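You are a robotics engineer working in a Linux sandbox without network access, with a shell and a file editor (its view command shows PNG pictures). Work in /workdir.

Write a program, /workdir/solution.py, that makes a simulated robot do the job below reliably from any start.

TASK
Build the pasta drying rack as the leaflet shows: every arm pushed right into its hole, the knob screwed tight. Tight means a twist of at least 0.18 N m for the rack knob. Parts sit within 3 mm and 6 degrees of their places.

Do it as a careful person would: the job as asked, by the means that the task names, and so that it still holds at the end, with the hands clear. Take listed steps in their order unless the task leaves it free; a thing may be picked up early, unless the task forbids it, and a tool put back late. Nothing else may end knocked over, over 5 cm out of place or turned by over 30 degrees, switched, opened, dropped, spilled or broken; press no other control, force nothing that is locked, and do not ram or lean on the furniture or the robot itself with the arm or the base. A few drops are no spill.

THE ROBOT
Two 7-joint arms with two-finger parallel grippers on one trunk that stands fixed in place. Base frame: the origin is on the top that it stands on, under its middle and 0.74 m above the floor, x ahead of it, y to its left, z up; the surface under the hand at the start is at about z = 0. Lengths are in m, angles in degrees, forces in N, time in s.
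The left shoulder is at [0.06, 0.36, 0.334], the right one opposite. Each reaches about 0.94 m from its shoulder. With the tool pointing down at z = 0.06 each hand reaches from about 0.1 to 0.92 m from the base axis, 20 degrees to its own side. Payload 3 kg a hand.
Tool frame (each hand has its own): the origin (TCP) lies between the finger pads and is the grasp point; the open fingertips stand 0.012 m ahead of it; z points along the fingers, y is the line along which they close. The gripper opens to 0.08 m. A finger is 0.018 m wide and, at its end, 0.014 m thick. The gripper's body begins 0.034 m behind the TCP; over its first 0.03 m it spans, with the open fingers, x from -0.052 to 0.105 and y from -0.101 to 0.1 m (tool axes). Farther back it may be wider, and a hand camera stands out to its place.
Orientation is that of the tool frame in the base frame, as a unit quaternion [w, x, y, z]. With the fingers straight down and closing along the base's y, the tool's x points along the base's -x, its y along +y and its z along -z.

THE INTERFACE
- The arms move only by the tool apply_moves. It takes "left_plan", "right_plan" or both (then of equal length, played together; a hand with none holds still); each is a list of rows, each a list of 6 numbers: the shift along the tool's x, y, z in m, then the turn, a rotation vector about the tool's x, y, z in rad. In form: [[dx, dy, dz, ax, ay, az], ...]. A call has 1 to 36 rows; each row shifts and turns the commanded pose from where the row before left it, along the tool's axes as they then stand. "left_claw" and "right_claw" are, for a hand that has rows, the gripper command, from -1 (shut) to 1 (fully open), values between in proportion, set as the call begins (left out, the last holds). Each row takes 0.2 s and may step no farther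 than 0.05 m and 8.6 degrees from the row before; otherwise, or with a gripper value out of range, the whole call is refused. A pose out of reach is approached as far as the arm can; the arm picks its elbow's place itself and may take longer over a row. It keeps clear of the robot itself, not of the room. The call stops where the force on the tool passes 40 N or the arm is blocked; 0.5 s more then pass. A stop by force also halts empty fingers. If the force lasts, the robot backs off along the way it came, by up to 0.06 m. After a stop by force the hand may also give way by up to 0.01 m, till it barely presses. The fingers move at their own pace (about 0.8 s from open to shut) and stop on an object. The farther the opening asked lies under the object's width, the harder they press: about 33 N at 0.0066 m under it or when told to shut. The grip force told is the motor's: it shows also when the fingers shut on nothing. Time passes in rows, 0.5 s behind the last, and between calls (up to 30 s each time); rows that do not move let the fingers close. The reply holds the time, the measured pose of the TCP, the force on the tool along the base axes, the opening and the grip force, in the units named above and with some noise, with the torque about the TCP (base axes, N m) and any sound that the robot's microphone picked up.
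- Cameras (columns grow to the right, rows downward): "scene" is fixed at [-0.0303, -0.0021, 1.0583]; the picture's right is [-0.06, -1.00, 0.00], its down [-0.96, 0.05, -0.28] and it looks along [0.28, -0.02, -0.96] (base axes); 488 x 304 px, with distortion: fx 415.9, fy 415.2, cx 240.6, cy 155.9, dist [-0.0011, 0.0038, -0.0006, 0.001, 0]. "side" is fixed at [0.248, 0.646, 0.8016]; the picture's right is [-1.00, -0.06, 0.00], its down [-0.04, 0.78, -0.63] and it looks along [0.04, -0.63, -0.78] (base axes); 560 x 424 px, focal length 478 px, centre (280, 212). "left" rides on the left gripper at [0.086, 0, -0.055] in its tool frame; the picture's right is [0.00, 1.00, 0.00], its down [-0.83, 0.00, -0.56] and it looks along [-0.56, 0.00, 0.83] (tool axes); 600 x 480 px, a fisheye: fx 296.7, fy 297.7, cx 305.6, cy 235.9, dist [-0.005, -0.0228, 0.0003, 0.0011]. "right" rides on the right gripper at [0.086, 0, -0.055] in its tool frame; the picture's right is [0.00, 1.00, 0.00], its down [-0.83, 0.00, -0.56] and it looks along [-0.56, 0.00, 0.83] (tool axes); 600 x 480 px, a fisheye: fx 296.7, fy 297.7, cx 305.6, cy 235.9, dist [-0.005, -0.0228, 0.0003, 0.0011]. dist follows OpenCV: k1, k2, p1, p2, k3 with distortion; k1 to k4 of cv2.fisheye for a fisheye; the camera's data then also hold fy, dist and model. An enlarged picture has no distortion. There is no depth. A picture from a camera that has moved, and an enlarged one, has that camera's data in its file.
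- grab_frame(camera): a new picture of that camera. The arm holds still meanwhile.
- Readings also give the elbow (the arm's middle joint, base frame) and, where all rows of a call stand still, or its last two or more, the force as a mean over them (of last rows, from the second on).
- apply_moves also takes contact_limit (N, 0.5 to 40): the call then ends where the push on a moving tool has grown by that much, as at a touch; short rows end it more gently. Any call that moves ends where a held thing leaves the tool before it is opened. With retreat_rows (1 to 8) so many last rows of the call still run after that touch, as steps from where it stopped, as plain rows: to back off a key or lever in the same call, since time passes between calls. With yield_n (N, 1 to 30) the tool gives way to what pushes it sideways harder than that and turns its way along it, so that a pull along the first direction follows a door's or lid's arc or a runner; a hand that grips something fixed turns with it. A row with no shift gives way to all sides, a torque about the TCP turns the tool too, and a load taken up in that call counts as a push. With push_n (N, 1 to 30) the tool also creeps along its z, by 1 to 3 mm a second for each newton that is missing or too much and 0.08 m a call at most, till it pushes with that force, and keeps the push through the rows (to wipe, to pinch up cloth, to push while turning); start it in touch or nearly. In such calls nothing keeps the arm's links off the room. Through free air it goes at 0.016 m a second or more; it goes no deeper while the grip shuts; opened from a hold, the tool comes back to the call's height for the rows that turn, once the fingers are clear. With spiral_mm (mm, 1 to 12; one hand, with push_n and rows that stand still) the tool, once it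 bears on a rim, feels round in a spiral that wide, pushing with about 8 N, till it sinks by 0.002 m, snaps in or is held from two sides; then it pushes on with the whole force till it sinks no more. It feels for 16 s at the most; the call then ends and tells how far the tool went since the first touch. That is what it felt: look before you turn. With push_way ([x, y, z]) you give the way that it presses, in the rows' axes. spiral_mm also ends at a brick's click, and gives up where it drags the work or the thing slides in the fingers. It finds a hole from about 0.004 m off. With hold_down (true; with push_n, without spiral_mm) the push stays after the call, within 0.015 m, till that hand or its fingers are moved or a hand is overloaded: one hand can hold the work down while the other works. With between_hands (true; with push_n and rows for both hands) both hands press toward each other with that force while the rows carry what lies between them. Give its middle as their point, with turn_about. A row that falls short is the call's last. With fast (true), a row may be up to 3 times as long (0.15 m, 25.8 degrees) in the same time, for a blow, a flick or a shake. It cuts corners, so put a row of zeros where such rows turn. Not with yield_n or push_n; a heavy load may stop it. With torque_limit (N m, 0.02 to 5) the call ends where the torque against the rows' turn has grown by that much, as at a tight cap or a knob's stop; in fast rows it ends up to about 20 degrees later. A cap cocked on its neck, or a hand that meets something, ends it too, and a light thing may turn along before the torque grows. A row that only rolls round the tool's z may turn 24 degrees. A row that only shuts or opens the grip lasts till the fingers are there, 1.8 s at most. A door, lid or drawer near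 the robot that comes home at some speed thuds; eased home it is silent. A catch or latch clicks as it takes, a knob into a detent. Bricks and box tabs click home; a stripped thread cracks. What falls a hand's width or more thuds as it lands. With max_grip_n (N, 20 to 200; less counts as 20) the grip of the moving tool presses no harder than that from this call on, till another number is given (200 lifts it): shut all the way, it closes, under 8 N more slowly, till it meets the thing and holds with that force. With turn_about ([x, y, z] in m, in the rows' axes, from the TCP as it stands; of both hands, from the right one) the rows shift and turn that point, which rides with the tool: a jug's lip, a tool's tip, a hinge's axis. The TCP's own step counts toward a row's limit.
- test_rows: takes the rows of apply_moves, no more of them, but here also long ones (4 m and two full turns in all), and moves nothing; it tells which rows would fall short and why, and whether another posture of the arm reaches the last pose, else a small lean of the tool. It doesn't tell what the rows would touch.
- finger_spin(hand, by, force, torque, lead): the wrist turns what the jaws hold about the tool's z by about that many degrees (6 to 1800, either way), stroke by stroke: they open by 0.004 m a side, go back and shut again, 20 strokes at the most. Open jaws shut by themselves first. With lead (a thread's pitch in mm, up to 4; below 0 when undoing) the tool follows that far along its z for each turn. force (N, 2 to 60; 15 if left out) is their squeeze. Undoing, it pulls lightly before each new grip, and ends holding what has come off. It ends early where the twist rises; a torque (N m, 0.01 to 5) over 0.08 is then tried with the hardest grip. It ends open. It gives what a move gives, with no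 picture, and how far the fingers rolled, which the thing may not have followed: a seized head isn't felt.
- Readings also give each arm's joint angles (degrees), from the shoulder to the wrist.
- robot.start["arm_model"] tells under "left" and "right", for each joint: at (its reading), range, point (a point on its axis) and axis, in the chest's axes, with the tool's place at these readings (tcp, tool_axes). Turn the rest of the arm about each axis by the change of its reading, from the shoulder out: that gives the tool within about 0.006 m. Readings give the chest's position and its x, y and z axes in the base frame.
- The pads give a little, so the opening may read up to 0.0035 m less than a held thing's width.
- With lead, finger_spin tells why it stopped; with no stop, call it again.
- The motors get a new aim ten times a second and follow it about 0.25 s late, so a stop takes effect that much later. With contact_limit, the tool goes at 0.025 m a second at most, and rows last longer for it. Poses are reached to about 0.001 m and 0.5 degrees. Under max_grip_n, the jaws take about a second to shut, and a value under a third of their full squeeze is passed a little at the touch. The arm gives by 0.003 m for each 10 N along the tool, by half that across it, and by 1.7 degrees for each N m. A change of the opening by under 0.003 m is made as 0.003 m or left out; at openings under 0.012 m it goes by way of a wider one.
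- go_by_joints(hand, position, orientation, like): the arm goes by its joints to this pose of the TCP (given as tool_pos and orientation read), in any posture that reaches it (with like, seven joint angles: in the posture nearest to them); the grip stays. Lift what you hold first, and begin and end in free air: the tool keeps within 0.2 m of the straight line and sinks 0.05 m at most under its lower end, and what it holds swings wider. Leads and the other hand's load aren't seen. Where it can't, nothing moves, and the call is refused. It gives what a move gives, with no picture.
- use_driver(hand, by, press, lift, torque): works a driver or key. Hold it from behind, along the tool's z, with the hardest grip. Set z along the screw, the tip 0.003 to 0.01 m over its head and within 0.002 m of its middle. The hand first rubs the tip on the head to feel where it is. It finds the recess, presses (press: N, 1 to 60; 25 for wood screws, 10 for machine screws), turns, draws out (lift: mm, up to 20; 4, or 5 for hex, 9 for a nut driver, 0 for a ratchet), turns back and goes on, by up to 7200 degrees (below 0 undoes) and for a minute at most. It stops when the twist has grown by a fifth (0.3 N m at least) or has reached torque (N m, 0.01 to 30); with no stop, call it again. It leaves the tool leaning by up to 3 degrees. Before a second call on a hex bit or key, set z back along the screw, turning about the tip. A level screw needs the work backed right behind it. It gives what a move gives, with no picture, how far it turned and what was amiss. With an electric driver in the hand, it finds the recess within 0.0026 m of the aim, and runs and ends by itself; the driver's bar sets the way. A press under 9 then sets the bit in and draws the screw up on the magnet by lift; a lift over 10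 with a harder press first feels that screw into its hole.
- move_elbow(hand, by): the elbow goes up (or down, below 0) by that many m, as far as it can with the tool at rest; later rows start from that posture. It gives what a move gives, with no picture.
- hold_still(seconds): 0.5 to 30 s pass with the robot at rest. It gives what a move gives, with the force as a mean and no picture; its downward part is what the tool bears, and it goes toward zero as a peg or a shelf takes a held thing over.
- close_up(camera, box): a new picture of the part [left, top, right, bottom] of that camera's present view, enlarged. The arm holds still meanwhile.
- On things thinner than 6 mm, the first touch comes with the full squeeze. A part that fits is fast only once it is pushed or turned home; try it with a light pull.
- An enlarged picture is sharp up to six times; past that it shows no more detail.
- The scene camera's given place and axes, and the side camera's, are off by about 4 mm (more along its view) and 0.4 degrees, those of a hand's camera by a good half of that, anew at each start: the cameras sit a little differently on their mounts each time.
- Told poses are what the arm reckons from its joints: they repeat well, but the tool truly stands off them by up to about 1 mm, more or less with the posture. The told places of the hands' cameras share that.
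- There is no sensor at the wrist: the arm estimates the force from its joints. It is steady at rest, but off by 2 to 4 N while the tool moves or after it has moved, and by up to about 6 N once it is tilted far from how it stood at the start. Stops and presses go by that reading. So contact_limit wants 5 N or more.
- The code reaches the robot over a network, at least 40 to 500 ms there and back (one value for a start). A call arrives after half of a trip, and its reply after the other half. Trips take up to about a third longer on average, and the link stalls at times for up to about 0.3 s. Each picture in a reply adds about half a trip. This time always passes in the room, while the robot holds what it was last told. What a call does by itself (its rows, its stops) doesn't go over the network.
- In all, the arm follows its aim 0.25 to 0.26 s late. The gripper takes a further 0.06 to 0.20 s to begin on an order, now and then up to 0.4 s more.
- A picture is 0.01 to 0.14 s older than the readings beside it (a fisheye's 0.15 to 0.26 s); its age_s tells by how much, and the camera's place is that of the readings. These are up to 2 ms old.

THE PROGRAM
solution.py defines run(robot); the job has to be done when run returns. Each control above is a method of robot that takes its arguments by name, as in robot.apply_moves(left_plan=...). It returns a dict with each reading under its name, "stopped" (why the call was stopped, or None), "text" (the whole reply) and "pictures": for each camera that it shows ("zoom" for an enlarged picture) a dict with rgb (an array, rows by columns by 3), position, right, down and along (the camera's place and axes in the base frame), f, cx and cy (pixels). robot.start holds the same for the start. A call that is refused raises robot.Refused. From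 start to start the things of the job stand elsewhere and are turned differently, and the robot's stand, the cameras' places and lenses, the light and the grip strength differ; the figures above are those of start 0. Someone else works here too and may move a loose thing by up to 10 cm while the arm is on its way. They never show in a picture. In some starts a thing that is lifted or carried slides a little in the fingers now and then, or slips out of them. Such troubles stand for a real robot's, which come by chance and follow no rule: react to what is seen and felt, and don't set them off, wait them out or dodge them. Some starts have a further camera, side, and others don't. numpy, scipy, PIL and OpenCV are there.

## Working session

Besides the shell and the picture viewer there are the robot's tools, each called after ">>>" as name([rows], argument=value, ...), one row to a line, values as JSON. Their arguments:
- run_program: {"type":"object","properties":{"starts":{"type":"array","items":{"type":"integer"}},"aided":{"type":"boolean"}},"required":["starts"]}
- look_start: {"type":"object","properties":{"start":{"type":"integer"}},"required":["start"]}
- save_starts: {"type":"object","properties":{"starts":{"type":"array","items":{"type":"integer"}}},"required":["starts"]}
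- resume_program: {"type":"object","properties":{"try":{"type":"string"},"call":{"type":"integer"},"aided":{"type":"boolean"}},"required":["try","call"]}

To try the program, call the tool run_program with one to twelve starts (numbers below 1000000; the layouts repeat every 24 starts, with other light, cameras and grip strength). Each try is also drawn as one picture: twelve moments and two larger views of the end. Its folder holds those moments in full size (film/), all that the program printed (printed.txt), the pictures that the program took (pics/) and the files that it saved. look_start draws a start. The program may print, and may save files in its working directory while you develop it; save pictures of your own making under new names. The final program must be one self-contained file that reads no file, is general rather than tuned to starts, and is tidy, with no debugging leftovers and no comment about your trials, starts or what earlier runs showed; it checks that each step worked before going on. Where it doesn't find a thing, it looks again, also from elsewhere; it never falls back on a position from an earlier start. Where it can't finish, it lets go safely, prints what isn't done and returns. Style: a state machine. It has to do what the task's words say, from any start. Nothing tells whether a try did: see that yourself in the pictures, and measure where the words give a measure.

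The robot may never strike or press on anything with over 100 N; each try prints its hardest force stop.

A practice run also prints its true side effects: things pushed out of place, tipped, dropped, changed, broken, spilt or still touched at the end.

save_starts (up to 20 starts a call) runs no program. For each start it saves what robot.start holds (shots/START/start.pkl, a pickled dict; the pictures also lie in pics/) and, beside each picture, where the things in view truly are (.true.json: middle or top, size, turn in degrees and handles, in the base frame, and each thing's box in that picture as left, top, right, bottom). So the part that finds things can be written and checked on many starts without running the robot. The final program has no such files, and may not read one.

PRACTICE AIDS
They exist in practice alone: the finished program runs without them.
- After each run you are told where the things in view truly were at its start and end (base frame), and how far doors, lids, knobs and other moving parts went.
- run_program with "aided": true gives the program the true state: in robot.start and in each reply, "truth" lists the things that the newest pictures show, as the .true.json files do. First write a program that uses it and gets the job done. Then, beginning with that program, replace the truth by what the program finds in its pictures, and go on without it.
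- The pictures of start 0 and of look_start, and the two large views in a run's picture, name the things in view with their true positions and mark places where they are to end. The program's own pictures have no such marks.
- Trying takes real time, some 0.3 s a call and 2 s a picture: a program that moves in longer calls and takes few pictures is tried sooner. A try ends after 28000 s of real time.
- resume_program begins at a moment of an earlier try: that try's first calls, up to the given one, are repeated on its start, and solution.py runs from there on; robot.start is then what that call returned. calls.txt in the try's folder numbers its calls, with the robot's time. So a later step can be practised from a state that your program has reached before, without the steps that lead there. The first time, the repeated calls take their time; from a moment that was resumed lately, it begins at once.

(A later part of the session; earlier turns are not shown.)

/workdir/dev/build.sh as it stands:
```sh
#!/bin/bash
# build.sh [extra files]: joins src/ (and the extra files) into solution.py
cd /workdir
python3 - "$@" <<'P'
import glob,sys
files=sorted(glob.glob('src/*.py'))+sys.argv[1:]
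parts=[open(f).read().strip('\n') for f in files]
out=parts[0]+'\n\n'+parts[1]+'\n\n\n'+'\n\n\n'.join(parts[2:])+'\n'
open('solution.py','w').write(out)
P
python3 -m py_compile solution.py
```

>>> run_program(starts=[70,95,72,73,74,99,76,77,78,79,80,87])

```text
start 70: the program ran to its end; ended at 1098 s after 647 calls; force stops 0; side effects: none; picture: runs/049_start70/film.png
truly, at the start (base frame, m): pasta rack stand middle [0.223, -0.053, 0.141], turned 151.0 degrees; green rack hub middle [0.229, 0.147, 0.021], turned -15.0 degrees; rack arm middle [0.39, 0.34, 0.024], turned 0.0 degrees; rack arm middle [0.394, -0.232, 0.024], turned 3.0 degrees; rack arm middle [0.39, 0.3, 0.024], turned 0.0 degrees; rack arm middle [0.396, -0.272, 0.024], turned 3.0 degrees; rack spacer middle [0.389, -0.161, 0.011], turned -52.0 degrees; white rack hub middle [0.246, 0.351, 0.021], turned 40.0 degrees; rack arm middle [0.39, 0.26, 0.024], turned 0.0 degrees; rack arm middle [0.399, -0.312, 0.024], turned 3.0 degrees; rack arm middle [0.39, 0.22, 0.024], turned 0.0 degrees; rack arm middle [0.401, -0.352, 0.024], turned 3.0 degrees; rack spacer middle [0.231, -0.293, 0.019], turned 80.0 degrees; red rack hub middle [0.047, 0.142, 0.013], turned -127.0 degrees; rack arm middle [0.39, 0.18, 0.024], turned 0.0 degrees; rack arm middle [0.404, -0.392, 0.024], turned 3.0 degrees
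truly, at the end (base frame, m): pasta rack stand middle [0.262, 0.004, 0.141], turned 150.0 degrees; green rack hub middle [0.262, 0.004, 0.163], turned -30.0 degrees; rack arm middle [0.39, 0.342, 0.024], turned 0.0 degrees; rack arm middle [0.218, -0.071, 0.159], turned 60.0 degrees; rack arm middle [0.174, 0.003, 0.208], turned 0.0 degrees; rack arm middle [0.261, 0.091, 0.208], turned -90.0 degrees; rack spacer middle [0.262, 0.004, 0.187], turned -83.0 degrees; white rack hub middle [0.261, 0.004, 0.211], turned 90.0 degrees; rack arm middle [0.261, -0.083, 0.208], turned 89.0 degrees; rack arm middle [0.348, 0.004, 0.208], turned 0.0 degrees; rack arm middle [0.337, -0.039, 0.16], turned -30.0 degrees; rack arm middle [0.401, -0.352, 0.024], turned 3.0 degrees; rack spacer middle [0.262, 0.004, 0.235], turned 50.0 degrees; red rack hub middle [0.047, 0.142, 0.013], turned -127.0 degrees; rack arm middle [0.305, 0.08, 0.159], turned -120.0 degrees; rack arm middle [0.404, -0.392, 0.024], turned 3.0 degrees
Not done: 1 x red hub not fitted; 1 x knob not fitted; 4 x arm not fitted; the knob is not tight (the next red hub can't be reached).

start 95: the program ran to its end; ended at 1423 s after 803 calls; force stops 0; side effects: none; picture: runs/049_start95/film.png
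truly, at the start (base frame, m): pasta rack stand middle [0.235, -0.163, 0.141], turned 172.0 degrees; green rack hub middle [0.208, 0.003, 0.02], turned -12.0 degrees; rack arm middle [0.39, 0.24, 0.024], turned 0.0 degrees; rack arm middle [0.391, -0.328, 0.024], turned -1.0 degrees; rack arm middle [0.39, 0.2, 0.024], turned 0.0 degrees; rack arm middle [0.391, -0.368, 0.024], turned -1.0 degrees; rack spacer middle [0.277, -0.302, 0.019], turned 96.0 degrees; white rack hub middle [0.172, 0.203, 0.013], turned 157.0 degrees; rack arm middle [0.39, 0.16, 0.024], turned 0.0 degrees; rack arm middle [0.391, -0.408, 0.024], turned -1.0 degrees; rack arm middle [0.39, 0.12, 0.024], turned 0.0 degrees; rack arm middle [0.39, -0.448, 0.024], turned -1.0 degrees; rack spacer middle [0.249, -0.401, 0.019], turned 30.0 degrees; red rack hub middle [0.12, 0.096, 0.013], turned -143.0 degrees; rack arm middle [0.39, 0.08, 0.024], turned 0.0 degrees; rack arm middle [0.39, -0.488, 0.024], turned -1.0 degrees
truly, at the end (base frame, m): pasta rack stand middle [0.368, -0.156, 0.141], turned 172.0 degrees; green rack hub middle [0.367, -0.156, 0.163], turned -7.0 degrees; rack arm middle [0.421, -0.087, 0.256], turned 52.0 degrees; rack arm middle [0.281, -0.145, 0.16], turned 173.0 degrees; rack arm middle [0.288, -0.188, 0.208], turned -158.0 degrees; rack arm middle [0.356, -0.242, 0.16], turned 83.0 degrees; rack spacer middle [0.368, -0.155, 0.235], turned -37.0 degrees; white rack hub middle [0.368, -0.155, 0.211], turned 112.0 degrees; rack arm middle [0.336, -0.075, 0.208], turned 112.0 degrees; rack arm middle [0.3, -0.102, 0.256], turned -38.0 degrees; rack arm middle [0.4, -0.236, 0.208], turned -68.0 degrees; rack arm middle [0.449, -0.123, 0.208], turned 22.0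 degrees; rack spacer middle [0.367, -0.156, 0.187], turned 22.0 degrees; red rack hub middle [0.368, -0.156, 0.259], turned 142.0 degrees; rack arm middle [0.378, -0.07, 0.16], turned 83.0 degrees; rack arm middle [0.315, -0.225, 0.256], turned 53.0 degrees
The rack is built.

start 72: the program ran to its end; ended at 1375 s after 720 calls; force stops 0; side effects: none; picture: runs/049_start72/film.png
truly, at the start (base frame, m): pasta rack stand middle [0.226, -0.043, 0.141], turned 176.0 degrees; green rack hub middle [0.029, 0.1, 0.013], turned -106.0 degrees; rack arm middle [0.34, 0.34, 0.024], turned 0.0 degrees; rack arm middle [0.334, -0.232, 0.024], turned 1.0 degrees; rack arm middle [0.34, 0.3, 0.024], turned 0.0 degrees; rack arm middle [0.334, -0.272, 0.024], turned 1.0 degrees; rack spacer middle [0.214, -0.2, 0.019], turned -124.0 degrees; white rack hub middle [0.198, 0.33, 0.021], turned -60.0 degrees; rack arm middle [0.34, 0.26, 0.024], turned 0.0 degrees; rack arm middle [0.335, -0.312, 0.024], turned 1.0 degrees; rack arm middle [0.34, 0.22, 0.024], turned 0.0 degrees; rack arm middle [0.335, -0.352, 0.024], turned 1.0 degrees; rack spacer middle [0.303, -0.169, 0.011], turned 6.0 degrees; red rack hub middle [0.198, 0.24, 0.021], turned -30.0 degrees; rack arm middle [0.34, 0.18, 0.024], turned 0.0 degrees; rack arm middle [0.336, -0.392, 0.024], turned 1.0 degrees
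truly, at the end (base frame, m): pasta rack stand middle [0.226, -0.043, 0.141], turned 176.0 degrees; green rack hub middle [0.226, -0.043, 0.163], turned 86.0 degrees; rack arm middle [0.153, 0.005, 0.256], turned 146.0 degrees; rack arm middle [0.221, -0.129, 0.16], turned -94.0 degrees; rack arm middle [0.275, 0.029, 0.256], turned -125.0 degrees; rack arm middle [0.139, -0.037, 0.16], turned 177.0 degrees; rack spacer middle [0.225, -0.043, 0.235], turned -124.0 degrees; white rack hub middle [0.225, -0.043, 0.211], turned 26.0 degrees; rack arm middle [0.303, -0.004, 0.208], turned -154.0 degrees; rack arm middle [0.147, -0.081, 0.208], turned 26.0 degrees; rack arm middle [0.186, 0.035, 0.208], turned 117.0 degrees; rack arm middle [0.264, -0.121, 0.208], turned -64.0 degrees; rack spacer middle [0.226, -0.043, 0.187], turned 6.0 degrees; red rack hub middle [0.225, -0.043, 0.259], turned -124.0 degrees; rack arm middle [0.313, -0.047, 0.16], turned -3.0 degrees; rack arm middle [0.177, -0.115, 0.256], turned 56.0 degrees
The rack is built.

start 73: the program ran to its end; ended at 1423 s after 748 calls; force stops 0; side effects: none; picture: runs/049_start73/film.png
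truly, at the start (base frame, m): pasta rack stand middle [0.29, 0.015, 0.141], turned -90.0 degrees; green rack hub middle [0.162, 0.157, 0.013], turned -41.0 degrees; rack arm middle [0.39, 0.39, 0.024], turned 0.0 degrees; rack arm middle [0.39, -0.175, 0.024], turned 0.0 degrees; rack arm middle [0.39, 0.35, 0.024], turned 0.0 degrees; rack arm middle [0.39, -0.215, 0.024], turned 0.0 degrees; rack spacer middle [0.396, -0.11, 0.011], turned -122.0 degrees; white rack hub middle [0.067, 0.207, 0.013], turned -83.0 degrees; rack arm middle [0.39, 0.31, 0.024], turned 0.0 degrees; rack arm middle [0.39, -0.255, 0.024], turned 0.0 degrees; rack arm middle [0.39, 0.27, 0.024], turned 0.0 degrees; rack arm middle [0.39, -0.295, 0.024], turned 0.0 degrees; rack spacer middle [0.314, -0.129, 0.016], turned -91.0 degrees; red rack hub middle [0.213, 0.354, 0.021], turned 72.0 degrees; rack arm middle [0.39, 0.23, 0.024], turned 0.0 degrees; rack arm middle [0.39, -0.335, 0.024], turned 0.0 degrees
truly, at the end (base frame, m): pasta rack stand middle [0.29, 0.015, 0.141], turned -90.0 degrees; green rack hub middle [0.29, 0.015, 0.163], turned -90.0 degrees; rack arm middle [0.214, 0.059, 0.256], turned -30.0 degrees; rack arm middle [0.29, 0.102, 0.159], turned 90.0 degrees; rack arm middle [0.245, -0.059, 0.256], turned 59.0 degrees; rack arm middle [0.377, 0.014, 0.159], turned 179.0 degrees; rack spacer middle [0.29, 0.015, 0.187], turned -121.0 degrees; white rack hub middle [0.29, 0.015, 0.211], turned -60.0 degrees; rack arm middle [0.333, -0.061, 0.208], turned 119.0 degrees; rack arm middle [0.214, -0.029, 0.208], turned 30.0 degrees; rack arm middle [0.246, 0.09, 0.208], turned 120.0 degrees; rack arm middle [0.365, 0.058, 0.208], turned -150.0 degrees; rack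 spacer middle [0.29, 0.015, 0.235], turned -30.0 degrees; red rack hub middle [0.29, 0.015, 0.259], turned -120.0 degrees; rack arm middle [0.203, 0.015, 0.16], turned 180.0 degrees; rack arm middle [0.333, 0.091, 0.256], turned 60.0 degrees
The rack is built.

start 74: the program ran to its end; ended at 1280 s after 708 calls; force stops 0; side effects: none; picture: runs/049_start74/film.png
truly, at the start (base frame, m): pasta rack stand middle [0.342, -0.159, 0.141], turned -168.0 degrees; green rack hub middle [0.199, 0.028, 0.02], turned 75.0 degrees; rack arm middle [0.39, 0.24, 0.024], turned 0.0 degrees; rack arm middle [0.371, -0.321, 0.024], turned 5.0 degrees; rack arm middle [0.39, 0.2, 0.024], turned 0.0 degrees; rack arm middle [0.375, -0.361, 0.024], turned 5.0 degrees; rack spacer middle [0.236, -0.383, 0.019], turned 145.0 degrees; white rack hub middle [0.241, 0.242, 0.021], turned 91.0 degrees; rack arm middle [0.39, 0.16, 0.024], turned 0.0 degrees; rack arm middle [0.379, -0.401, 0.024], turned 5.0 degrees; rack arm middle [0.39, 0.12, 0.024], turned 0.0 degrees; rack arm middle [0.382, -0.441, 0.024], turned 5.0 degrees; rack spacer middle [0.266, -0.457, 0.019], turned 149.0 degrees; red rack hub middle [0.054, 0.179, 0.013], turned 120.0 degrees; rack arm middle [0.39, 0.08, 0.024], turned 0.0 degrees; rack arm middle [0.386, -0.481, 0.024], turned 5.0 degrees
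truly, at the end (base frame, m): pasta rack stand middle [0.271, -0.108, 0.141], turned -169.0 degrees; green rack hub middle [0.271, -0.109, 0.163], turned 11.0 degrees; rack arm middle [0.336, -0.05, 0.208], turned -138.0 degrees; rack arm middle [0.289, -0.194, 0.159], turned 102.0 degrees; rack arm middle [0.213, -0.043, 0.208], turned 132.0 degrees; rack arm middle [0.206, -0.166, 0.208], turned 41.0 degrees; rack spacer middle [0.27, -0.108, 0.187], turned -129.0 degrees; white rack hub middle [0.271, -0.108, 0.211], turned 42.0 degrees; rack arm middle [0.329, -0.173, 0.208], turned 131.0 degrees; rack arm middle [0.353, -0.135, 0.256], turned -18.0 degrees; rack arm middle [0.254, -0.023, 0.16], turned 101.0 degrees; rack arm middle [0.189, -0.08, 0.256], turned -19.0 degrees; rack spacer middle [0.271, -0.108, 0.235], turned -139.0 degrees; red rack hub middle [0.271, -0.108, 0.259], turned 161.0 degrees; rack arm middle [0.186, -0.126, 0.16], turned 11.0 degrees; rack arm middle [0.299, -0.026, 0.256], turned -109.0 degrees
The rack is built.

start 99: the program ran to its end; ended at 1246 s after 731 calls; force stops 0; side effects: none; picture: runs/049_start99/film.png
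truly, at the start (base frame, m): pasta rack stand middle [0.349, 0.072, 0.141], turned 91.0 degrees; green rack hub middle [0.251, 0.297, 0.021], turned 8.0 degrees; rack arm middle [0.39, 0.44, 0.024], turned 0.0 degrees; rack arm middle [0.39, -0.125, 0.024], turned 0.0 degrees; rack arm middle [0.39, 0.4, 0.024], turned 0.0 degrees; rack arm middle [0.39, -0.165, 0.024], turned 0.0 degrees; rack spacer middle [0.429, -0.076, 0.015], turned 62.0 degrees; white rack hub middle [0.192, 0.404, 0.019], turned -143.0 degrees; rack arm middle [0.39, 0.36, 0.024], turned 0.0 degrees; rack arm middle [0.39, -0.205, 0.024], turned 0.0 degrees; rack arm middle [0.39, 0.32, 0.024], turned 0.0 degrees; rack arm middle [0.39, -0.245, 0.024], turned 0.0 degrees; rack spacer middle [0.243, -0.163, 0.019], turned 146.0 degrees; red rack hub middle [0.055, 0.214, 0.013], turned 158.0 degrees; rack arm middle [0.39, 0.28, 0.024], turned 0.0 degrees; rack arm middle [0.39, -0.285, 0.024], turned 0.0 degrees
truly, at the end (base frame, m): pasta rack stand middle [0.348, 0.073, 0.141], turned 91.0 degrees; green rack hub middle [0.348, 0.072, 0.163], turned 1.0 degrees; rack arm middle [0.273, 0.115, 0.256], turned -30.0 degrees; rack arm middle [0.261, 0.071, 0.159], turned -179.0 degrees; rack arm middle [0.274, 0.028, 0.208], turned 31.0 degrees; rack arm middle [0.305, -0.003, 0.256], turned 60.0 degrees; rack spacer middle [0.348, 0.072, 0.187], turned 63.0 degrees; white rack hub middle [0.349, 0.073, 0.211], turned 121.0 degrees; rack arm middle [0.305, 0.148, 0.208], turned -60.0 degrees; rack arm middle [0.423, 0.118, 0.208], turned -149.0 degrees; rack arm middle [0.435, 0.074, 0.16], turned 1.0 degrees; rack arm middle [0.394, -0.002, 0.208], turned 121.0 degrees; rack spacer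 middle [0.349, 0.072, 0.235], turned 163.0 degrees; red rack hub middle [0.349, 0.073, 0.259], turned 60.0 degrees; rack arm middle [0.347, 0.159, 0.16], turned 90.0 degrees; rack arm middle [0.391, 0.149, 0.256], turned -119.0 degrees
The rack is built.

start 76: the program ran to its end; ended at 1432 s after 844 calls; force stops 1, the hardest at 40 N; side effects: none; picture: runs/049_start76/film.png
truly, at the start (base frame, m): pasta rack stand middle [0.294, -0.133, 0.141], turned -167.0 degrees; green rack hub middle [0.225, 0.026, 0.021], turned 159.0 degrees; rack arm middle [0.39, 0.24, 0.024], turned 0.0 degrees; rack arm middle [0.39, -0.325, 0.024], turned 0.0 degrees; rack arm middle [0.39, 0.2, 0.024], turned 0.0 degrees; rack arm middle [0.39, -0.365, 0.024], turned 0.0 degrees; rack spacer middle [0.348, -0.283, 0.017], turned -74.0 degrees; white rack hub middle [0.084, 0.212, 0.013], turned 151.0 degrees; rack arm middle [0.39, 0.16, 0.024], turned 0.0 degrees; rack arm middle [0.39, -0.405, 0.024], turned 0.0 degrees; rack arm middle [0.39, 0.12, 0.024], turned 0.0 degrees; rack arm middle [0.39, -0.445, 0.024], turned 0.0 degrees; rack spacer middle [0.284, -0.269, 0.011], turned -2.0 degrees; red rack hub middle [0.106, 0.108, 0.013], turned -64.0 degrees; rack arm middle [0.39, 0.08, 0.024], turned 0.0 degrees; rack arm middle [0.39, -0.485, 0.024], turned 0.0 degrees
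truly, at the end (base frame, m): pasta rack stand middle [0.401, -0.096, 0.141], turned -166.0 degrees; green rack hub middle [0.401, -0.096, 0.163], turned -166.0 degrees; rack arm middle [0.34, -0.033, 0.207], turned 134.0 degrees; rack arm middle [0.275, -0.277, 0.006], turned 3.0 degrees; rack arm middle [0.38, -0.012, 0.159], turned -76.0 degrees; rack arm middle [0.463, -0.034, 0.207], turned 45.0 degrees; rack spacer middle [0.401, -0.095, 0.235], turned 74.0 degrees; white rack hub middle [0.401, -0.095, 0.211], turned 135.0 degrees; rack arm middle [0.317, -0.118, 0.16], turned 15.0 degrees; rack arm middle [0.463, -0.157, 0.207], turned -45.0 degrees; rack arm middle [0.424, -0.012, 0.256], turned -106.0 degrees; rack arm middle [0.378, -0.18, 0.256], turned 75.0 degrees; rack spacer middle [0.401, -0.095, 0.187], turned -122.0 degrees; red rack hub middle [0.401, -0.096, 0.259], turned -105.0 degrees; rack arm middle [0.486, -0.071, 0.159], turned 17.0 degrees; rack arm middle [0.339, -0.156, 0.207], turned 44.0 degrees
Not done: 1 x knob not fitted; 1 x arm not fitted; the knob is not tight (the next arm can't be reached).

start 77: the program ran to its end; ended at 1553 s after 688 calls; force stops 0; side effects: none; picture: runs/049_start77/film.png
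truly, at the start (base frame, m): pasta rack stand middle [0.334, -0.051, 0.141], turned -120.0 degrees; green rack hub middle [0.057, 0.129, 0.013], turned -69.0 degrees; rack arm middle [0.39, 0.34, 0.024], turned 0.0 degrees; rack arm middle [0.368, -0.223, 0.024], turned 3.0 degrees; rack arm middle [0.39, 0.3, 0.024], turned 0.0 degrees; rack arm middle [0.37, -0.263, 0.024], turned 3.0 degrees; rack spacer middle [0.216, -0.231, 0.019], turned 72.0 degrees; white rack hub middle [0.248, 0.33, 0.021], turned -60.0 degrees; rack arm middle [0.39, 0.26, 0.024], turned 0.0 degrees; rack arm middle [0.373, -0.303, 0.024], turned 3.0 degrees; rack arm middle [0.39, 0.22, 0.024], turned 0.0 degrees; rack arm middle [0.375, -0.343, 0.024], turned 3.0 degrees; rack spacer middle [0.262, -0.35, 0.019], turned 154.0 degrees; red rack hub middle [0.245, 0.203, 0.021], turned 88.0 degrees; rack arm middle [0.39, 0.18, 0.024], turned 0.0 degrees; rack arm middle [0.378, -0.383, 0.024], turned 3.0 degrees
truly, at the end (base frame, m): pasta rack stand middle [0.334, -0.051, 0.141], turned -120.0 degrees; green rack hub middle [0.334, -0.051, 0.163], turned -120.0 degrees; rack arm middle [0.29, 0.024, 0.256], turned 120.0 degrees; rack arm middle [0.41, -0.093, 0.16], turned -29.0 degrees; rack arm middle [0.259, -0.095, 0.256], turned -149.0 degrees; rack arm middle [0.29, -0.126, 0.16], turned -120.0 degrees; rack spacer middle [0.335, -0.051, 0.235], turned 42.0 degrees; white rack hub middle [0.334, -0.05, 0.211], turned -90.0 degrees; rack arm middle [0.421, -0.05, 0.208], turned -180.0 degrees; rack arm middle [0.333, 0.036, 0.208], turned 90.0 degrees; rack arm middle [0.334, -0.137, 0.208], turned 90.0 degrees; rack arm middle [0.247, -0.052, 0.208], turned -179.0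 degrees; rack spacer middle [0.335, -0.05, 0.187], turned 137.0 degrees; red rack hub middle [0.334, -0.051, 0.259], turned 30.0 degrees; rack arm middle [0.378, 0.024, 0.16], turned -120.0 degrees; rack arm middle [0.379, -0.126, 0.256], turned 121.0 degrees
The rack is built.

start 78: the program ran to its end; ended at 1216 s after 695 calls; force stops 0; side effects: none; picture: runs/049_start78/film.png
truly, at the start (base frame, m): pasta rack stand middle [0.348, -0.131, 0.141], turned -156.0 degrees; green rack hub middle [0.197, 0.039, 0.02], turned -170.0 degrees; rack arm middle [0.391, 0.238, 0.024], turned -1.0 degrees; rack arm middle [0.381, -0.34, 0.024], turned 5.0 degrees; rack arm middle [0.39, 0.198, 0.024], turned -1.0 degrees; rack arm middle [0.384, -0.379, 0.024], turned 5.0 degrees; rack spacer middle [0.317, -0.302, 0.017], turned -162.0 degrees; white rack hub middle [0.151, 0.221, 0.013], turned -77.0 degrees; rack arm middle [0.39, 0.158, 0.024], turned -1.0 degrees; rack arm middle [0.387, -0.419, 0.024], turned 5.0 degrees; rack arm middle [0.389, 0.118, 0.024], turned -1.0 degrees; rack arm middle [0.391, -0.459, 0.024], turned 5.0 degrees; rack spacer middle [0.215, -0.308, 0.016], turned -174.0 degrees; red rack hub middle [0.252, 0.246, 0.021], turned -18.0 degrees; rack arm middle [0.389, 0.078, 0.024], turned -1.0 degrees; rack arm middle [0.394, -0.499, 0.024], turned 5.0 degrees
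truly, at the end (base frame, m): pasta rack stand middle [0.348, -0.131, 0.141], turned -156.0 degrees; green rack hub middle [0.348, -0.132, 0.163], turned 114.0 degrees; rack arm middle [0.262, -0.121, 0.256], turned -7.0 degrees; rack arm middle [0.427, -0.097, 0.159], turned -157.0 degrees; rack arm middle [0.296, -0.201, 0.208], turned 53.0 degrees; rack arm middle [0.313, -0.052, 0.16], turned 113.0 degrees; rack spacer middle [0.347, -0.131, 0.187], turned -111.0 degrees; white rack hub middle [0.348, -0.131, 0.211], turned -36.0 degrees; rack arm middle [0.279, -0.078, 0.208], turned -38.0 degrees; rack arm middle [0.4, -0.061, 0.208], turned 53.0 degrees; rack arm middle [0.418, -0.183, 0.208], turned -37.0 degrees; rack arm middle [0.338, -0.218, 0.256], turned -97.0 degrees; rack spacer middle [0.348, -0.131, 0.235], turned -36.0 degrees; red rack hub middle [0.348, -0.132, 0.259], turned -97.0 degrees; rack arm middle [0.382, -0.212, 0.16], turned 113.0 degrees; rack arm middle [0.434, -0.142, 0.256], turned 173.0 degrees
The rack is built.

start 79: the program ran to its end; ended at 1333 s after 677 calls; force stops 0; side effects: none; picture: runs/049_start79/film.png
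truly, at the start (base frame, m): pasta rack stand middle [0.243, -0.109, 0.141], turned 178.0 degrees; green rack hub middle [0.252, 0.058, 0.021], turned -93.0 degrees; rack arm middle [0.404, 0.24, 0.024], turned -3.0 degrees; rack arm middle [0.369, -0.33, 0.024], turned -1.0 degrees; rack arm middle [0.402, 0.2, 0.024], turned -3.0 degrees; rack arm middle [0.368, -0.37, 0.024], turned -1.0 degrees; rack spacer middle [0.404, -0.289, 0.017], turned -80.0 degrees; white rack hub middle [0.24, 0.19, 0.021], turned 115.0 degrees; rack arm middle [0.4, 0.16, 0.024], turned -3.0 degrees; rack arm middle [0.367, -0.41, 0.024], turned -1.0 degrees; rack arm middle [0.398, 0.12, 0.024], turned -3.0 degrees; rack arm middle [0.366, -0.45, 0.024], turned -1.0 degrees; rack spacer middle [0.288, -0.262, 0.011], turned 152.0 degrees; red rack hub middle [0.113, 0.053, 0.013], turned 112.0 degrees; rack arm middle [0.396, 0.08, 0.024], turned -3.0 degrees; rack arm middle [0.365, -0.49, 0.024], turned -1.0 degrees
truly, at the end (base frame, m): pasta rack stand middle [0.319, -0.109, 0.141], turned 178.0 degrees; green rack hub middle [0.319, -0.109, 0.163], turned 178.0 degrees; rack arm middle [0.392, -0.156, 0.256], turned -33.0 degrees; rack arm middle [0.316, -0.196, 0.159], turned 88.0 degrees; rack arm middle [0.243, -0.149, 0.208], turned -152.0 degrees; rack arm middle [0.36, -0.185, 0.208], turned -62.0 degrees; rack spacer middle [0.319, -0.109, 0.187], turned -43.0 degrees; white rack hub middle [0.32, -0.108, 0.211], turned 118.0 degrees; rack arm middle [0.397, -0.068, 0.208], turned 28.0 degrees; rack arm middle [0.279, -0.032, 0.208], turned 118.0 degrees; rack arm middle [0.322, -0.022, 0.16], turned 88.0 degrees; rack arm middle [0.274, -0.183, 0.256], turned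 58.0 degrees; rack spacer middle [0.319, -0.109, 0.235], turned 150.0 degrees; red rack hub middle [0.319, -0.109, 0.259], turned 58.0 degrees; rack arm middle [0.233, -0.106, 0.16], turned -2.0 degrees; rack arm middle [0.245, -0.063, 0.256], turned 148.0 degrees
The rack is built.

start 80: the program ran to its end; ended at 1263 s after 731 calls; force stops 1, the hardest at 40 N; side effects: none; picture: runs/049_start80/film.png
truly, at the start (base frame, m): pasta rack stand middle [0.267, -0.135, 0.141], turned -113.0 degrees; green rack hub middle [0.149, 0.058, 0.02], turned 0.0 degrees; rack arm middle [0.34, 0.24, 0.024], turned 0.0 degrees; rack arm middle [0.331, -0.33, 0.024], turned 2.0 degrees; rack arm middle [0.34, 0.2, 0.024], turned 0.0 degrees; rack arm middle [0.333, -0.37, 0.024], turned 2.0 degrees; rack spacer middle [0.189, -0.434, 0.019], turned -121.0 degrees; white rack hub middle [0.198, 0.23, 0.021], turned -60.0 degrees; rack arm middle [0.34, 0.16, 0.024], turned 0.0 degrees; rack arm middle [0.334, -0.41, 0.024], turned 2.0 degrees; rack arm middle [0.34, 0.12, 0.024], turned 0.0 degrees; rack arm middle [0.336, -0.45, 0.024], turned 2.0 degrees; rack spacer middle [0.252, -0.291, 0.017], turned 8.0 degrees; red rack hub middle [0.198, 0.14, 0.021], turned -30.0 degrees; rack arm middle [0.34, 0.08, 0.024], turned 0.0 degrees; rack arm middle [0.337, -0.49, 0.024], turned 2.0 degrees
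truly, at the end (base frame, m): pasta rack stand middle [0.287, -0.113, 0.141], turned -114.0 degrees; green rack hub middle [0.287, -0.113, 0.163], turned -24.0 degrees; rack arm middle [0.201, -0.124, 0.208], turned 7.0 degrees; rack arm middle [0.253, -0.193, 0.159], turned -113.0 degrees; rack arm middle [0.298, -0.199, 0.208], turned -83.0 degrees; rack arm middle [0.207, -0.079, 0.159], turned 156.0 degrees; rack spacer middle [0.286, -0.113, 0.187], turned -83.0 degrees; white rack hub middle [0.287, -0.113, 0.211], turned 7.0 degrees; rack arm middle [0.374, -0.103, 0.208], turned -173.0 degrees; rack arm middle [0.278, -0.026, 0.208], turned -84.0 degrees; rack arm middle [0.235, -0.044, 0.256], turned 127.0 degrees; rack arm middle [0.218, -0.166, 0.256], turned 37.0 degrees; rack spacer middle [0.287, -0.114, 0.235], turned 14.0 degrees; red rack hub middle [0.287, -0.114, 0.259], turned -53.0 degrees; rack arm middle [0.323, -0.034, 0.16], turned 66.0 degrees; rack arm middle [0.338, -0.184, 0.256], turned -54.0 degrees
The rack is built.

start 87: the program ran to its end; ended at 1172 s after 695 calls; force stops 0; side effects: none; picture: runs/049_start87/film.png
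truly, at the start (base frame, m): pasta rack stand middle [0.253, -0.129, 0.141], turned 162.0 degrees; green rack hub middle [0.155, 0.036, 0.013], turned 7.0 degrees; rack arm middle [0.39, 0.24, 0.024], turned 0.0 degrees; rack arm middle [0.381, -0.339, 0.024], turned -4.0 degrees; rack arm middle [0.39, 0.2, 0.024], turned 0.0 degrees; rack arm middle [0.378, -0.378, 0.024], turned -4.0 degrees; rack spacer middle [0.265, -0.371, 0.019], turned 12.0 degrees; white rack hub middle [0.087, 0.184, 0.013], turned 114.0 degrees; rack arm middle [0.39, 0.16, 0.024], turned 0.0 degrees; rack arm middle [0.376, -0.418, 0.024], turned -4.0 degrees; rack arm middle [0.39, 0.12, 0.024], turned 0.0 degrees; rack arm middle [0.373, -0.458, 0.024], turned -4.0 degrees; rack spacer middle [0.247, -0.313, 0.019], turned 127.0 degrees; red rack hub middle [0.251, 0.078, 0.021], turned -5.0 degrees; rack arm middle [0.39, 0.08, 0.024], turned 0.0 degrees; rack arm middle [0.371, -0.498, 0.024], turned -4.0 degrees
truly, at the end (base frame, m): pasta rack stand middle [0.256, -0.098, 0.141], turned 162.0 degrees; green rack hub middle [0.256, -0.098, 0.163], turned -18.0 degrees; rack arm middle [0.316, -0.161, 0.256], turned 134.0 degrees; rack arm middle [0.174, -0.071, 0.16], turned 162.0 degrees; rack arm middle [0.171, -0.115, 0.208], turned 12.0 degrees; rack arm middle [0.238, -0.013, 0.208], turned -78.0 degrees; rack spacer middle [0.256, -0.098, 0.235], turned 100.0 degrees; white rack hub middle [0.256, -0.098, 0.211], turned -168.0 degrees; rack arm middle [0.342, -0.082, 0.208], turned 10.0 degrees; rack arm middle [0.274, -0.183, 0.208], turned 102.0 degrees; rack arm middle [0.229, -0.181, 0.16], turned 72.0 degrees; rack arm middle [0.195, -0.159, 0.256], turned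 45.0 degrees; rack spacer middle [0.256, -0.098, 0.187], turned 112.0 degrees; red rack hub middle [0.256, -0.098, 0.259], turned 44.0 degrees; rack arm middle [0.283, -0.015, 0.16], turned 72.0 degrees; rack arm middle [0.32, -0.039, 0.256], turned -138.0 degrees
The rack is built.
```

View /workdir/runs/049_start70/film.png

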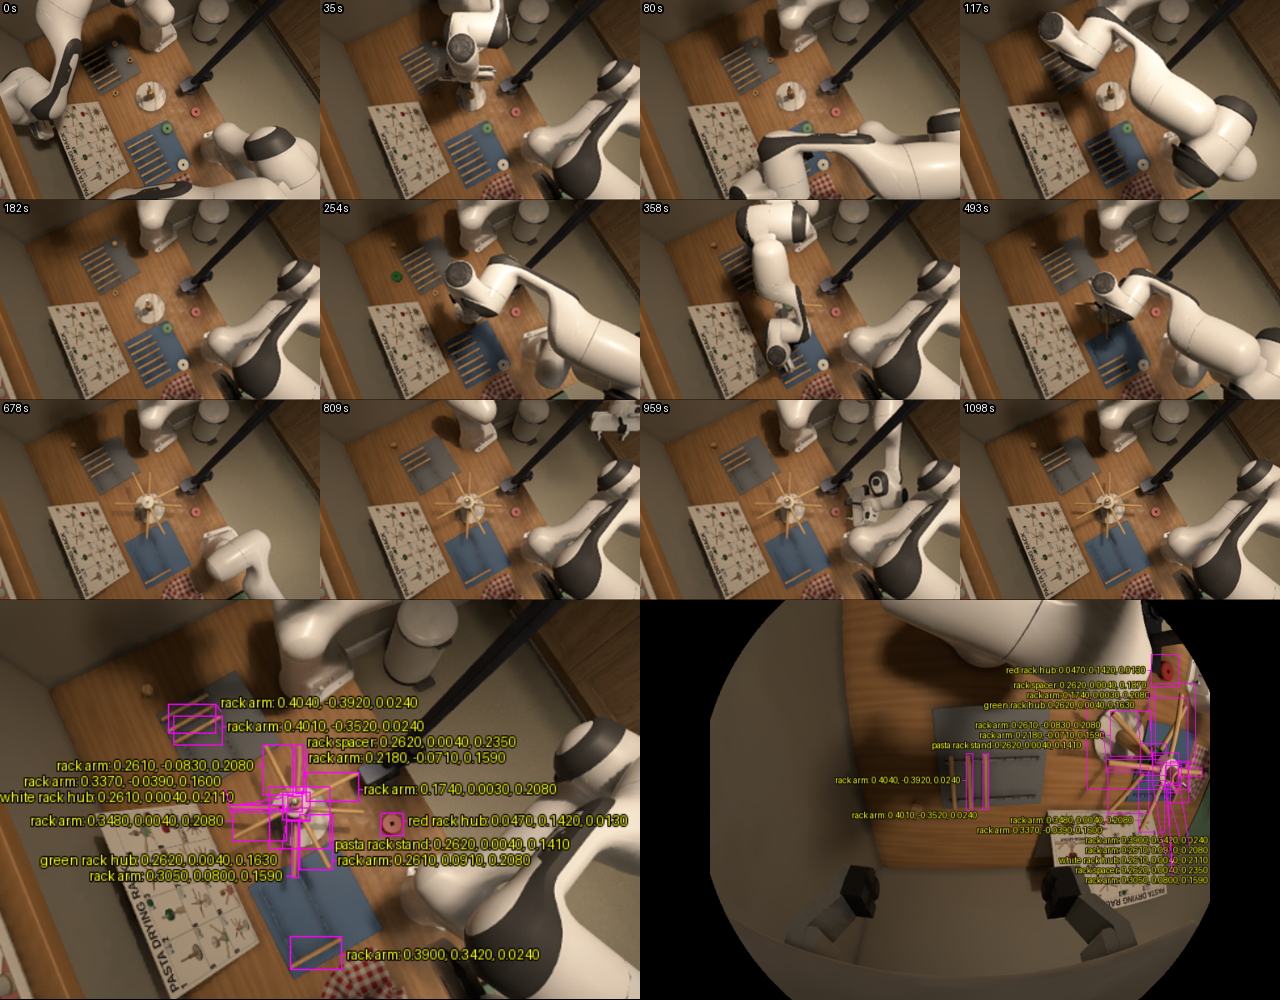

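View /workdir/runs/049_start76/film.png

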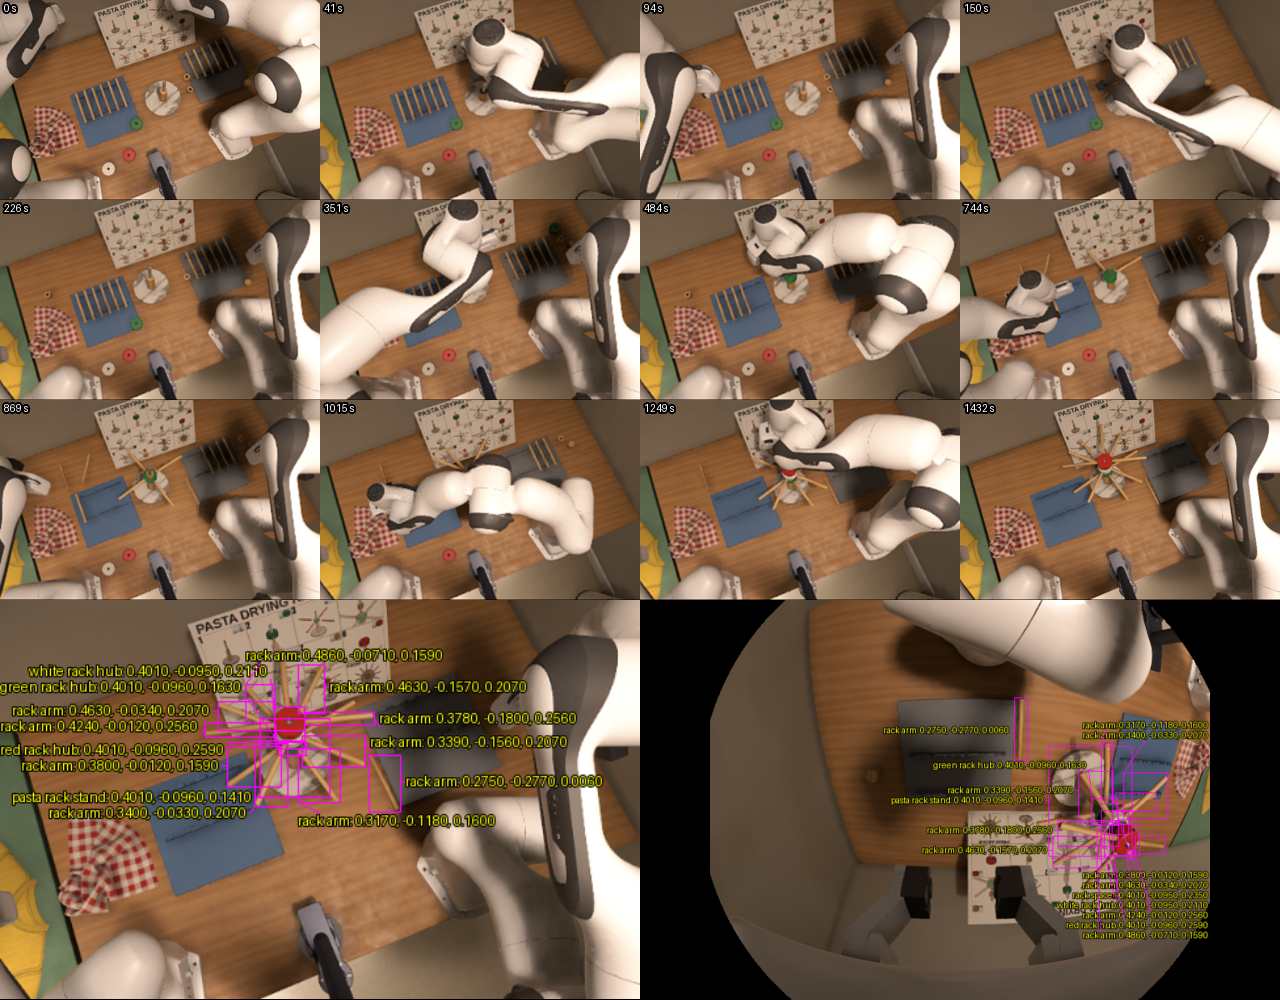

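```bash
cd /workdir; ls runs/049_start76; head -c 1500 runs/049_start76/calls.txt; echo; grep -n -i "stop\|force" runs/049_start76/calls.txt | cut -c1-260 | head -30; echo; grep -n -i "stop\|force" runs/049_start80/calls.txt | cut -c1-260 | head
```

```text
calls.txt
film
film.png
pics
printed.txt
solution.py
1 0.8 s apply_moves
2 3.7 s apply_moves
3 5.0 s apply_moves
4 7.3 s apply_moves
5 7.5 s grab_frame
6 7.7 s grab_frame
7 9.6 s grab_frame
8 9.9 s close_up
9 11.9 s go_by_joints
10 14.3 s go_by_joints
11 15.6 s apply_moves
12 15.8 s close_up
13 16.0 s close_up
14 18.8 s go_by_joints
15 20.1 s apply_moves
16 20.3 s close_up
17 20.6 s close_up
18 23.3 s go_by_joints
19 24.6 s apply_moves
20 24.8 s close_up
21 25.0 s close_up
22 27.7 s go_by_joints
23 29.5 s go_by_joints
24 32.2 s go_by_joints
25 33.5 s apply_moves
26 33.6 s close_up
27 33.9 s close_up
28 36.6 s go_by_joints
29 37.9 s apply_moves
30 38.0 s close_up
31 38.3 s close_up
32 41.1 s go_by_joints
33 42.4 s apply_moves
34 42.5 s close_up
35 42.8 s close_up
36 44.6 s close_up
37 44.9 s close_up
38 47.1 s go_by_joints
39 48.3 s apply_moves
40 48.5 s close_up
41 53.4 s go_by_joints
42 54.7 s apply_moves
43 54.9 s close_up
44 59.3 s go_by_joints
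45 60.6 s apply_moves
46 60.7 s close_up
47 64.9 s go_by_joints
48 66.2 s apply_moves
49 66.4 s close_up
50 72.4 s go_by_joints
51 73.7 s apply_moves
52 73.8 s close_up
53 79.2 s go_by_joints
54 81.2 s go_by_joints
55 83.1 s go_by_joints
56 85.2 s go_by_joints
57 87.3 s go_by_joints
58 88.6 s apply_moves
59 88.8 s close_up
60 94.3 s go_by_joints
61 96.4 s go_by_joints
62 98.4 s go_by_joints
63 100.3 s go_by_joints
64 101.6 s apply_moves
65 101.8 s close_up
66 106.5 s go_by_joints
67 108.3 s go_by_joints
68 109.6 s apply_moves
69 109.7 s close_up
70 114.9 s go_by_joints
71 116.2 s appl
```

```bash
cd /workdir && cat /tmp/pat.py; cat dev/sb.sh; dev/build.sh dev/hook.py
```

```text
PATIENCE = 5
#!/bin/bash
# sb.sh <run number>: the troubles of each try
for d in /workdir/runs/$1_start*; do echo "== $(basename $d) $(tail -1 $d/log.txt | cut -c1-14)"; grep -E 'SETBACK|REFUSED|PROUD|SOUND|enter False|grope|STOP go_by' $d/log.txt | cut -c7-${2:-150}; done
```

>>> run_program(starts=[70,76,80])

```text
start 70: the program ran to its end; ended at 1104 s after 664 calls; force stops 0; side effects: none; picture: runs/050_start70/film.png
truly, at the start (base frame, m): pasta rack stand middle [0.223, -0.053, 0.141], turned 151.0 degrees; green rack hub middle [0.229, 0.147, 0.021], turned -15.0 degrees; rack arm middle [0.39, 0.34, 0.024], turned 0.0 degrees; rack arm middle [0.394, -0.232, 0.024], turned 3.0 degrees; rack arm middle [0.39, 0.3, 0.024], turned 0.0 degrees; rack arm middle [0.396, -0.272, 0.024], turned 3.0 degrees; rack spacer middle [0.389, -0.161, 0.011], turned -52.0 degrees; white rack hub middle [0.246, 0.351, 0.021], turned 40.0 degrees; rack arm middle [0.39, 0.26, 0.024], turned 0.0 degrees; rack arm middle [0.399, -0.312, 0.024], turned 3.0 degrees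; rack arm middle [0.39, 0.22, 0.024], turned 0.0 degrees; rack arm middle [0.401, -0.352, 0.024], turned 3.0 degrees; rack spacer middle [0.231, -0.293, 0.019], turned 80.0 degrees; red rack hub middle [0.047, 0.142, 0.013], turned -127.0 degrees; rack arm middle [0.39, 0.18, 0.024], turned 0.0 degrees; rack arm middle [0.404, -0.392, 0.024], turned 3.0 degrees
truly, at the end (base frame, m): pasta rack stand middle [0.257, -0.035, 0.141], turned 150.0 degrees; green rack hub middle [0.257, -0.034, 0.163], turned -30.0 degrees; rack arm middle [0.182, -0.079, 0.256], turned 30.0 degrees; rack arm middle [0.181, 0.009, 0.159], turned -30.0 degrees; rack arm middle [0.212, 0.04, 0.256], turned -60.0 degrees; rack arm middle [0.213, -0.109, 0.159], turned -120.0 degrees; rack spacer middle [0.257, -0.034, 0.187], turned -53.0 degrees; white rack hub middle [0.257, -0.034, 0.211], turned 90.0 degrees; rack arm middle [0.17, -0.034, 0.208], turned 180.0 degrees; rack arm middle [0.344, -0.033, 0.208], turned -180.0 degrees; rack arm middle [0.256, 0.053, 0.208], turned -90.0 degrees; rack arm middle [0.257, -0.121, 0.208], turned 90.0 degrees; rack spacer middle [0.256, -0.035, 0.235], turned 49.0 degrees; red rack hub middle [0.257, -0.035, 0.259], turned -150.0 degrees; rack arm middle [0.332, -0.077, 0.16], turned -30.0 degrees; rack arm middle [0.301, -0.11, 0.256], turned 121.0 degrees
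The rack is built.

start 76: the program ran to its end; ended at 1264 s after 679 calls; force stops 0; side effects: none; picture: runs/050_start76/film.png
truly, at the start (base frame, m): pasta rack stand middle [0.294, -0.133, 0.141], turned -167.0 degrees; green rack hub middle [0.225, 0.026, 0.021], turned 159.0 degrees; rack arm middle [0.39, 0.24, 0.024], turned 0.0 degrees; rack arm middle [0.39, -0.325, 0.024], turned 0.0 degrees; rack arm middle [0.39, 0.2, 0.024], turned 0.0 degrees; rack arm middle [0.39, -0.365, 0.024], turned 0.0 degrees; rack spacer middle [0.348, -0.283, 0.017], turned -74.0 degrees; white rack hub middle [0.084, 0.212, 0.013], turned 151.0 degrees; rack arm middle [0.39, 0.16, 0.024], turned 0.0 degrees; rack arm middle [0.39, -0.405, 0.024], turned 0.0 degrees; rack arm middle [0.39, 0.12, 0.024], turned 0.0 degrees; rack arm middle [0.39, -0.445, 0.024], turned 0.0 degrees; rack spacer middle [0.284, -0.269, 0.011], turned -2.0 degrees; red rack hub middle [0.106, 0.108, 0.013], turned -64.0 degrees; rack arm middle [0.39, 0.08, 0.024], turned 0.0 degrees; rack arm middle [0.39, -0.485, 0.024], turned 0.0 degrees
truly, at the end (base frame, m): pasta rack stand middle [0.321, -0.098, 0.141], turned -167.0 degrees; green rack hub middle [0.321, -0.098, 0.163], turned -167.0 degrees; rack arm middle [0.257, -0.156, 0.208], turned 43.0 degrees; rack arm middle [0.301, -0.013, 0.16], turned -77.0 degrees; rack arm middle [0.384, -0.038, 0.208], turned 43.0 degrees; rack arm middle [0.381, -0.16, 0.208], turned 134.0 degrees; rack spacer middle [0.321, -0.097, 0.235], turned 18.0 degrees; white rack hub middle [0.321, -0.097, 0.211], turned -137.0 degrees; rack arm middle [0.261, -0.034, 0.208], turned -47.0 degrees; rack arm middle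 [0.404, -0.123, 0.256], turned -17.0 degrees; rack arm middle [0.341, -0.182, 0.16], turned 104.0 degrees; rack arm middle [0.296, -0.182, 0.256], turned 74.0 degrees; rack spacer middle [0.321, -0.097, 0.187], turned 26.0 degrees; red rack hub middle [0.321, -0.098, 0.259], turned -107.0 degrees; rack arm middle [0.236, -0.118, 0.16], turned 13.0 degrees; rack arm middle [0.237, -0.074, 0.256], turned -16.0 degrees
The rack is built.

start 80: the program ran to its end; ended at 1373 s after 787 calls; force stops 1, the hardest at 40 N; side effects: none; picture: runs/050_start80/film.png
truly, at the start (base frame, m): pasta rack stand middle [0.267, -0.135, 0.141], turned -113.0 degrees; green rack hub middle [0.149, 0.058, 0.02], turned 0.0 degrees; rack arm middle [0.34, 0.24, 0.024], turned 0.0 degrees; rack arm middle [0.331, -0.33, 0.024], turned 2.0 degrees; rack arm middle [0.34, 0.2, 0.024], turned 0.0 degrees; rack arm middle [0.333, -0.37, 0.024], turned 2.0 degrees; rack spacer middle [0.189, -0.434, 0.019], turned -121.0 degrees; white rack hub middle [0.198, 0.23, 0.021], turned -60.0 degrees; rack arm middle [0.34, 0.16, 0.024], turned 0.0 degrees; rack arm middle [0.334, -0.41, 0.024], turned 2.0 degrees; rack arm middle [0.34, 0.12, 0.024], turned 0.0 degrees; rack arm middle [0.336, -0.45, 0.024], turned 2.0 degrees; rack spacer middle [0.252, -0.291, 0.017], turned 8.0 degrees; red rack hub middle [0.198, 0.14, 0.021], turned -30.0 degrees; rack arm middle [0.34, 0.08, 0.024], turned 0.0 degrees; rack arm middle [0.337, -0.49, 0.024], turned 2.0 degrees
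truly, at the end (base frame, m): pasta rack stand middle [0.286, -0.113, 0.141], turned -112.0 degrees; green rack hub middle [0.287, -0.113, 0.163], turned -22.0 degrees; rack arm middle [0.2, -0.124, 0.208], turned 7.0 degrees; rack arm middle [0.255, -0.194, 0.16], turned -112.0 degrees; rack arm middle [0.299, -0.199, 0.208], turned -82.0 degrees; rack arm middle [0.206, -0.08, 0.16], turned 158.0 degrees; rack spacer middle [0.286, -0.113, 0.187], turned 22.0 degrees; white rack hub middle [0.287, -0.113, 0.211], turned 8.0 degrees; rack arm middle [0.373, -0.1, 0.208], turned -172.0 degrees; rack arm middle [0.276, -0.027, 0.208], turned -84.0 degrees; rack arm middle [0.233, -0.045, 0.256], turned 128.0 degrees; rack arm middle [0.217, -0.166, 0.256], turned 37.0 degrees; rack spacer middle [0.287, -0.113, 0.235], turned 25.0 degrees; red rack hub middle [0.287, -0.114, 0.259], turned -52.0 degrees; rack arm middle [0.321, -0.033, 0.16], turned 67.0 degrees; rack arm middle [0.338, -0.184, 0.256], turned -54.0 degrees
The rack is built.
```

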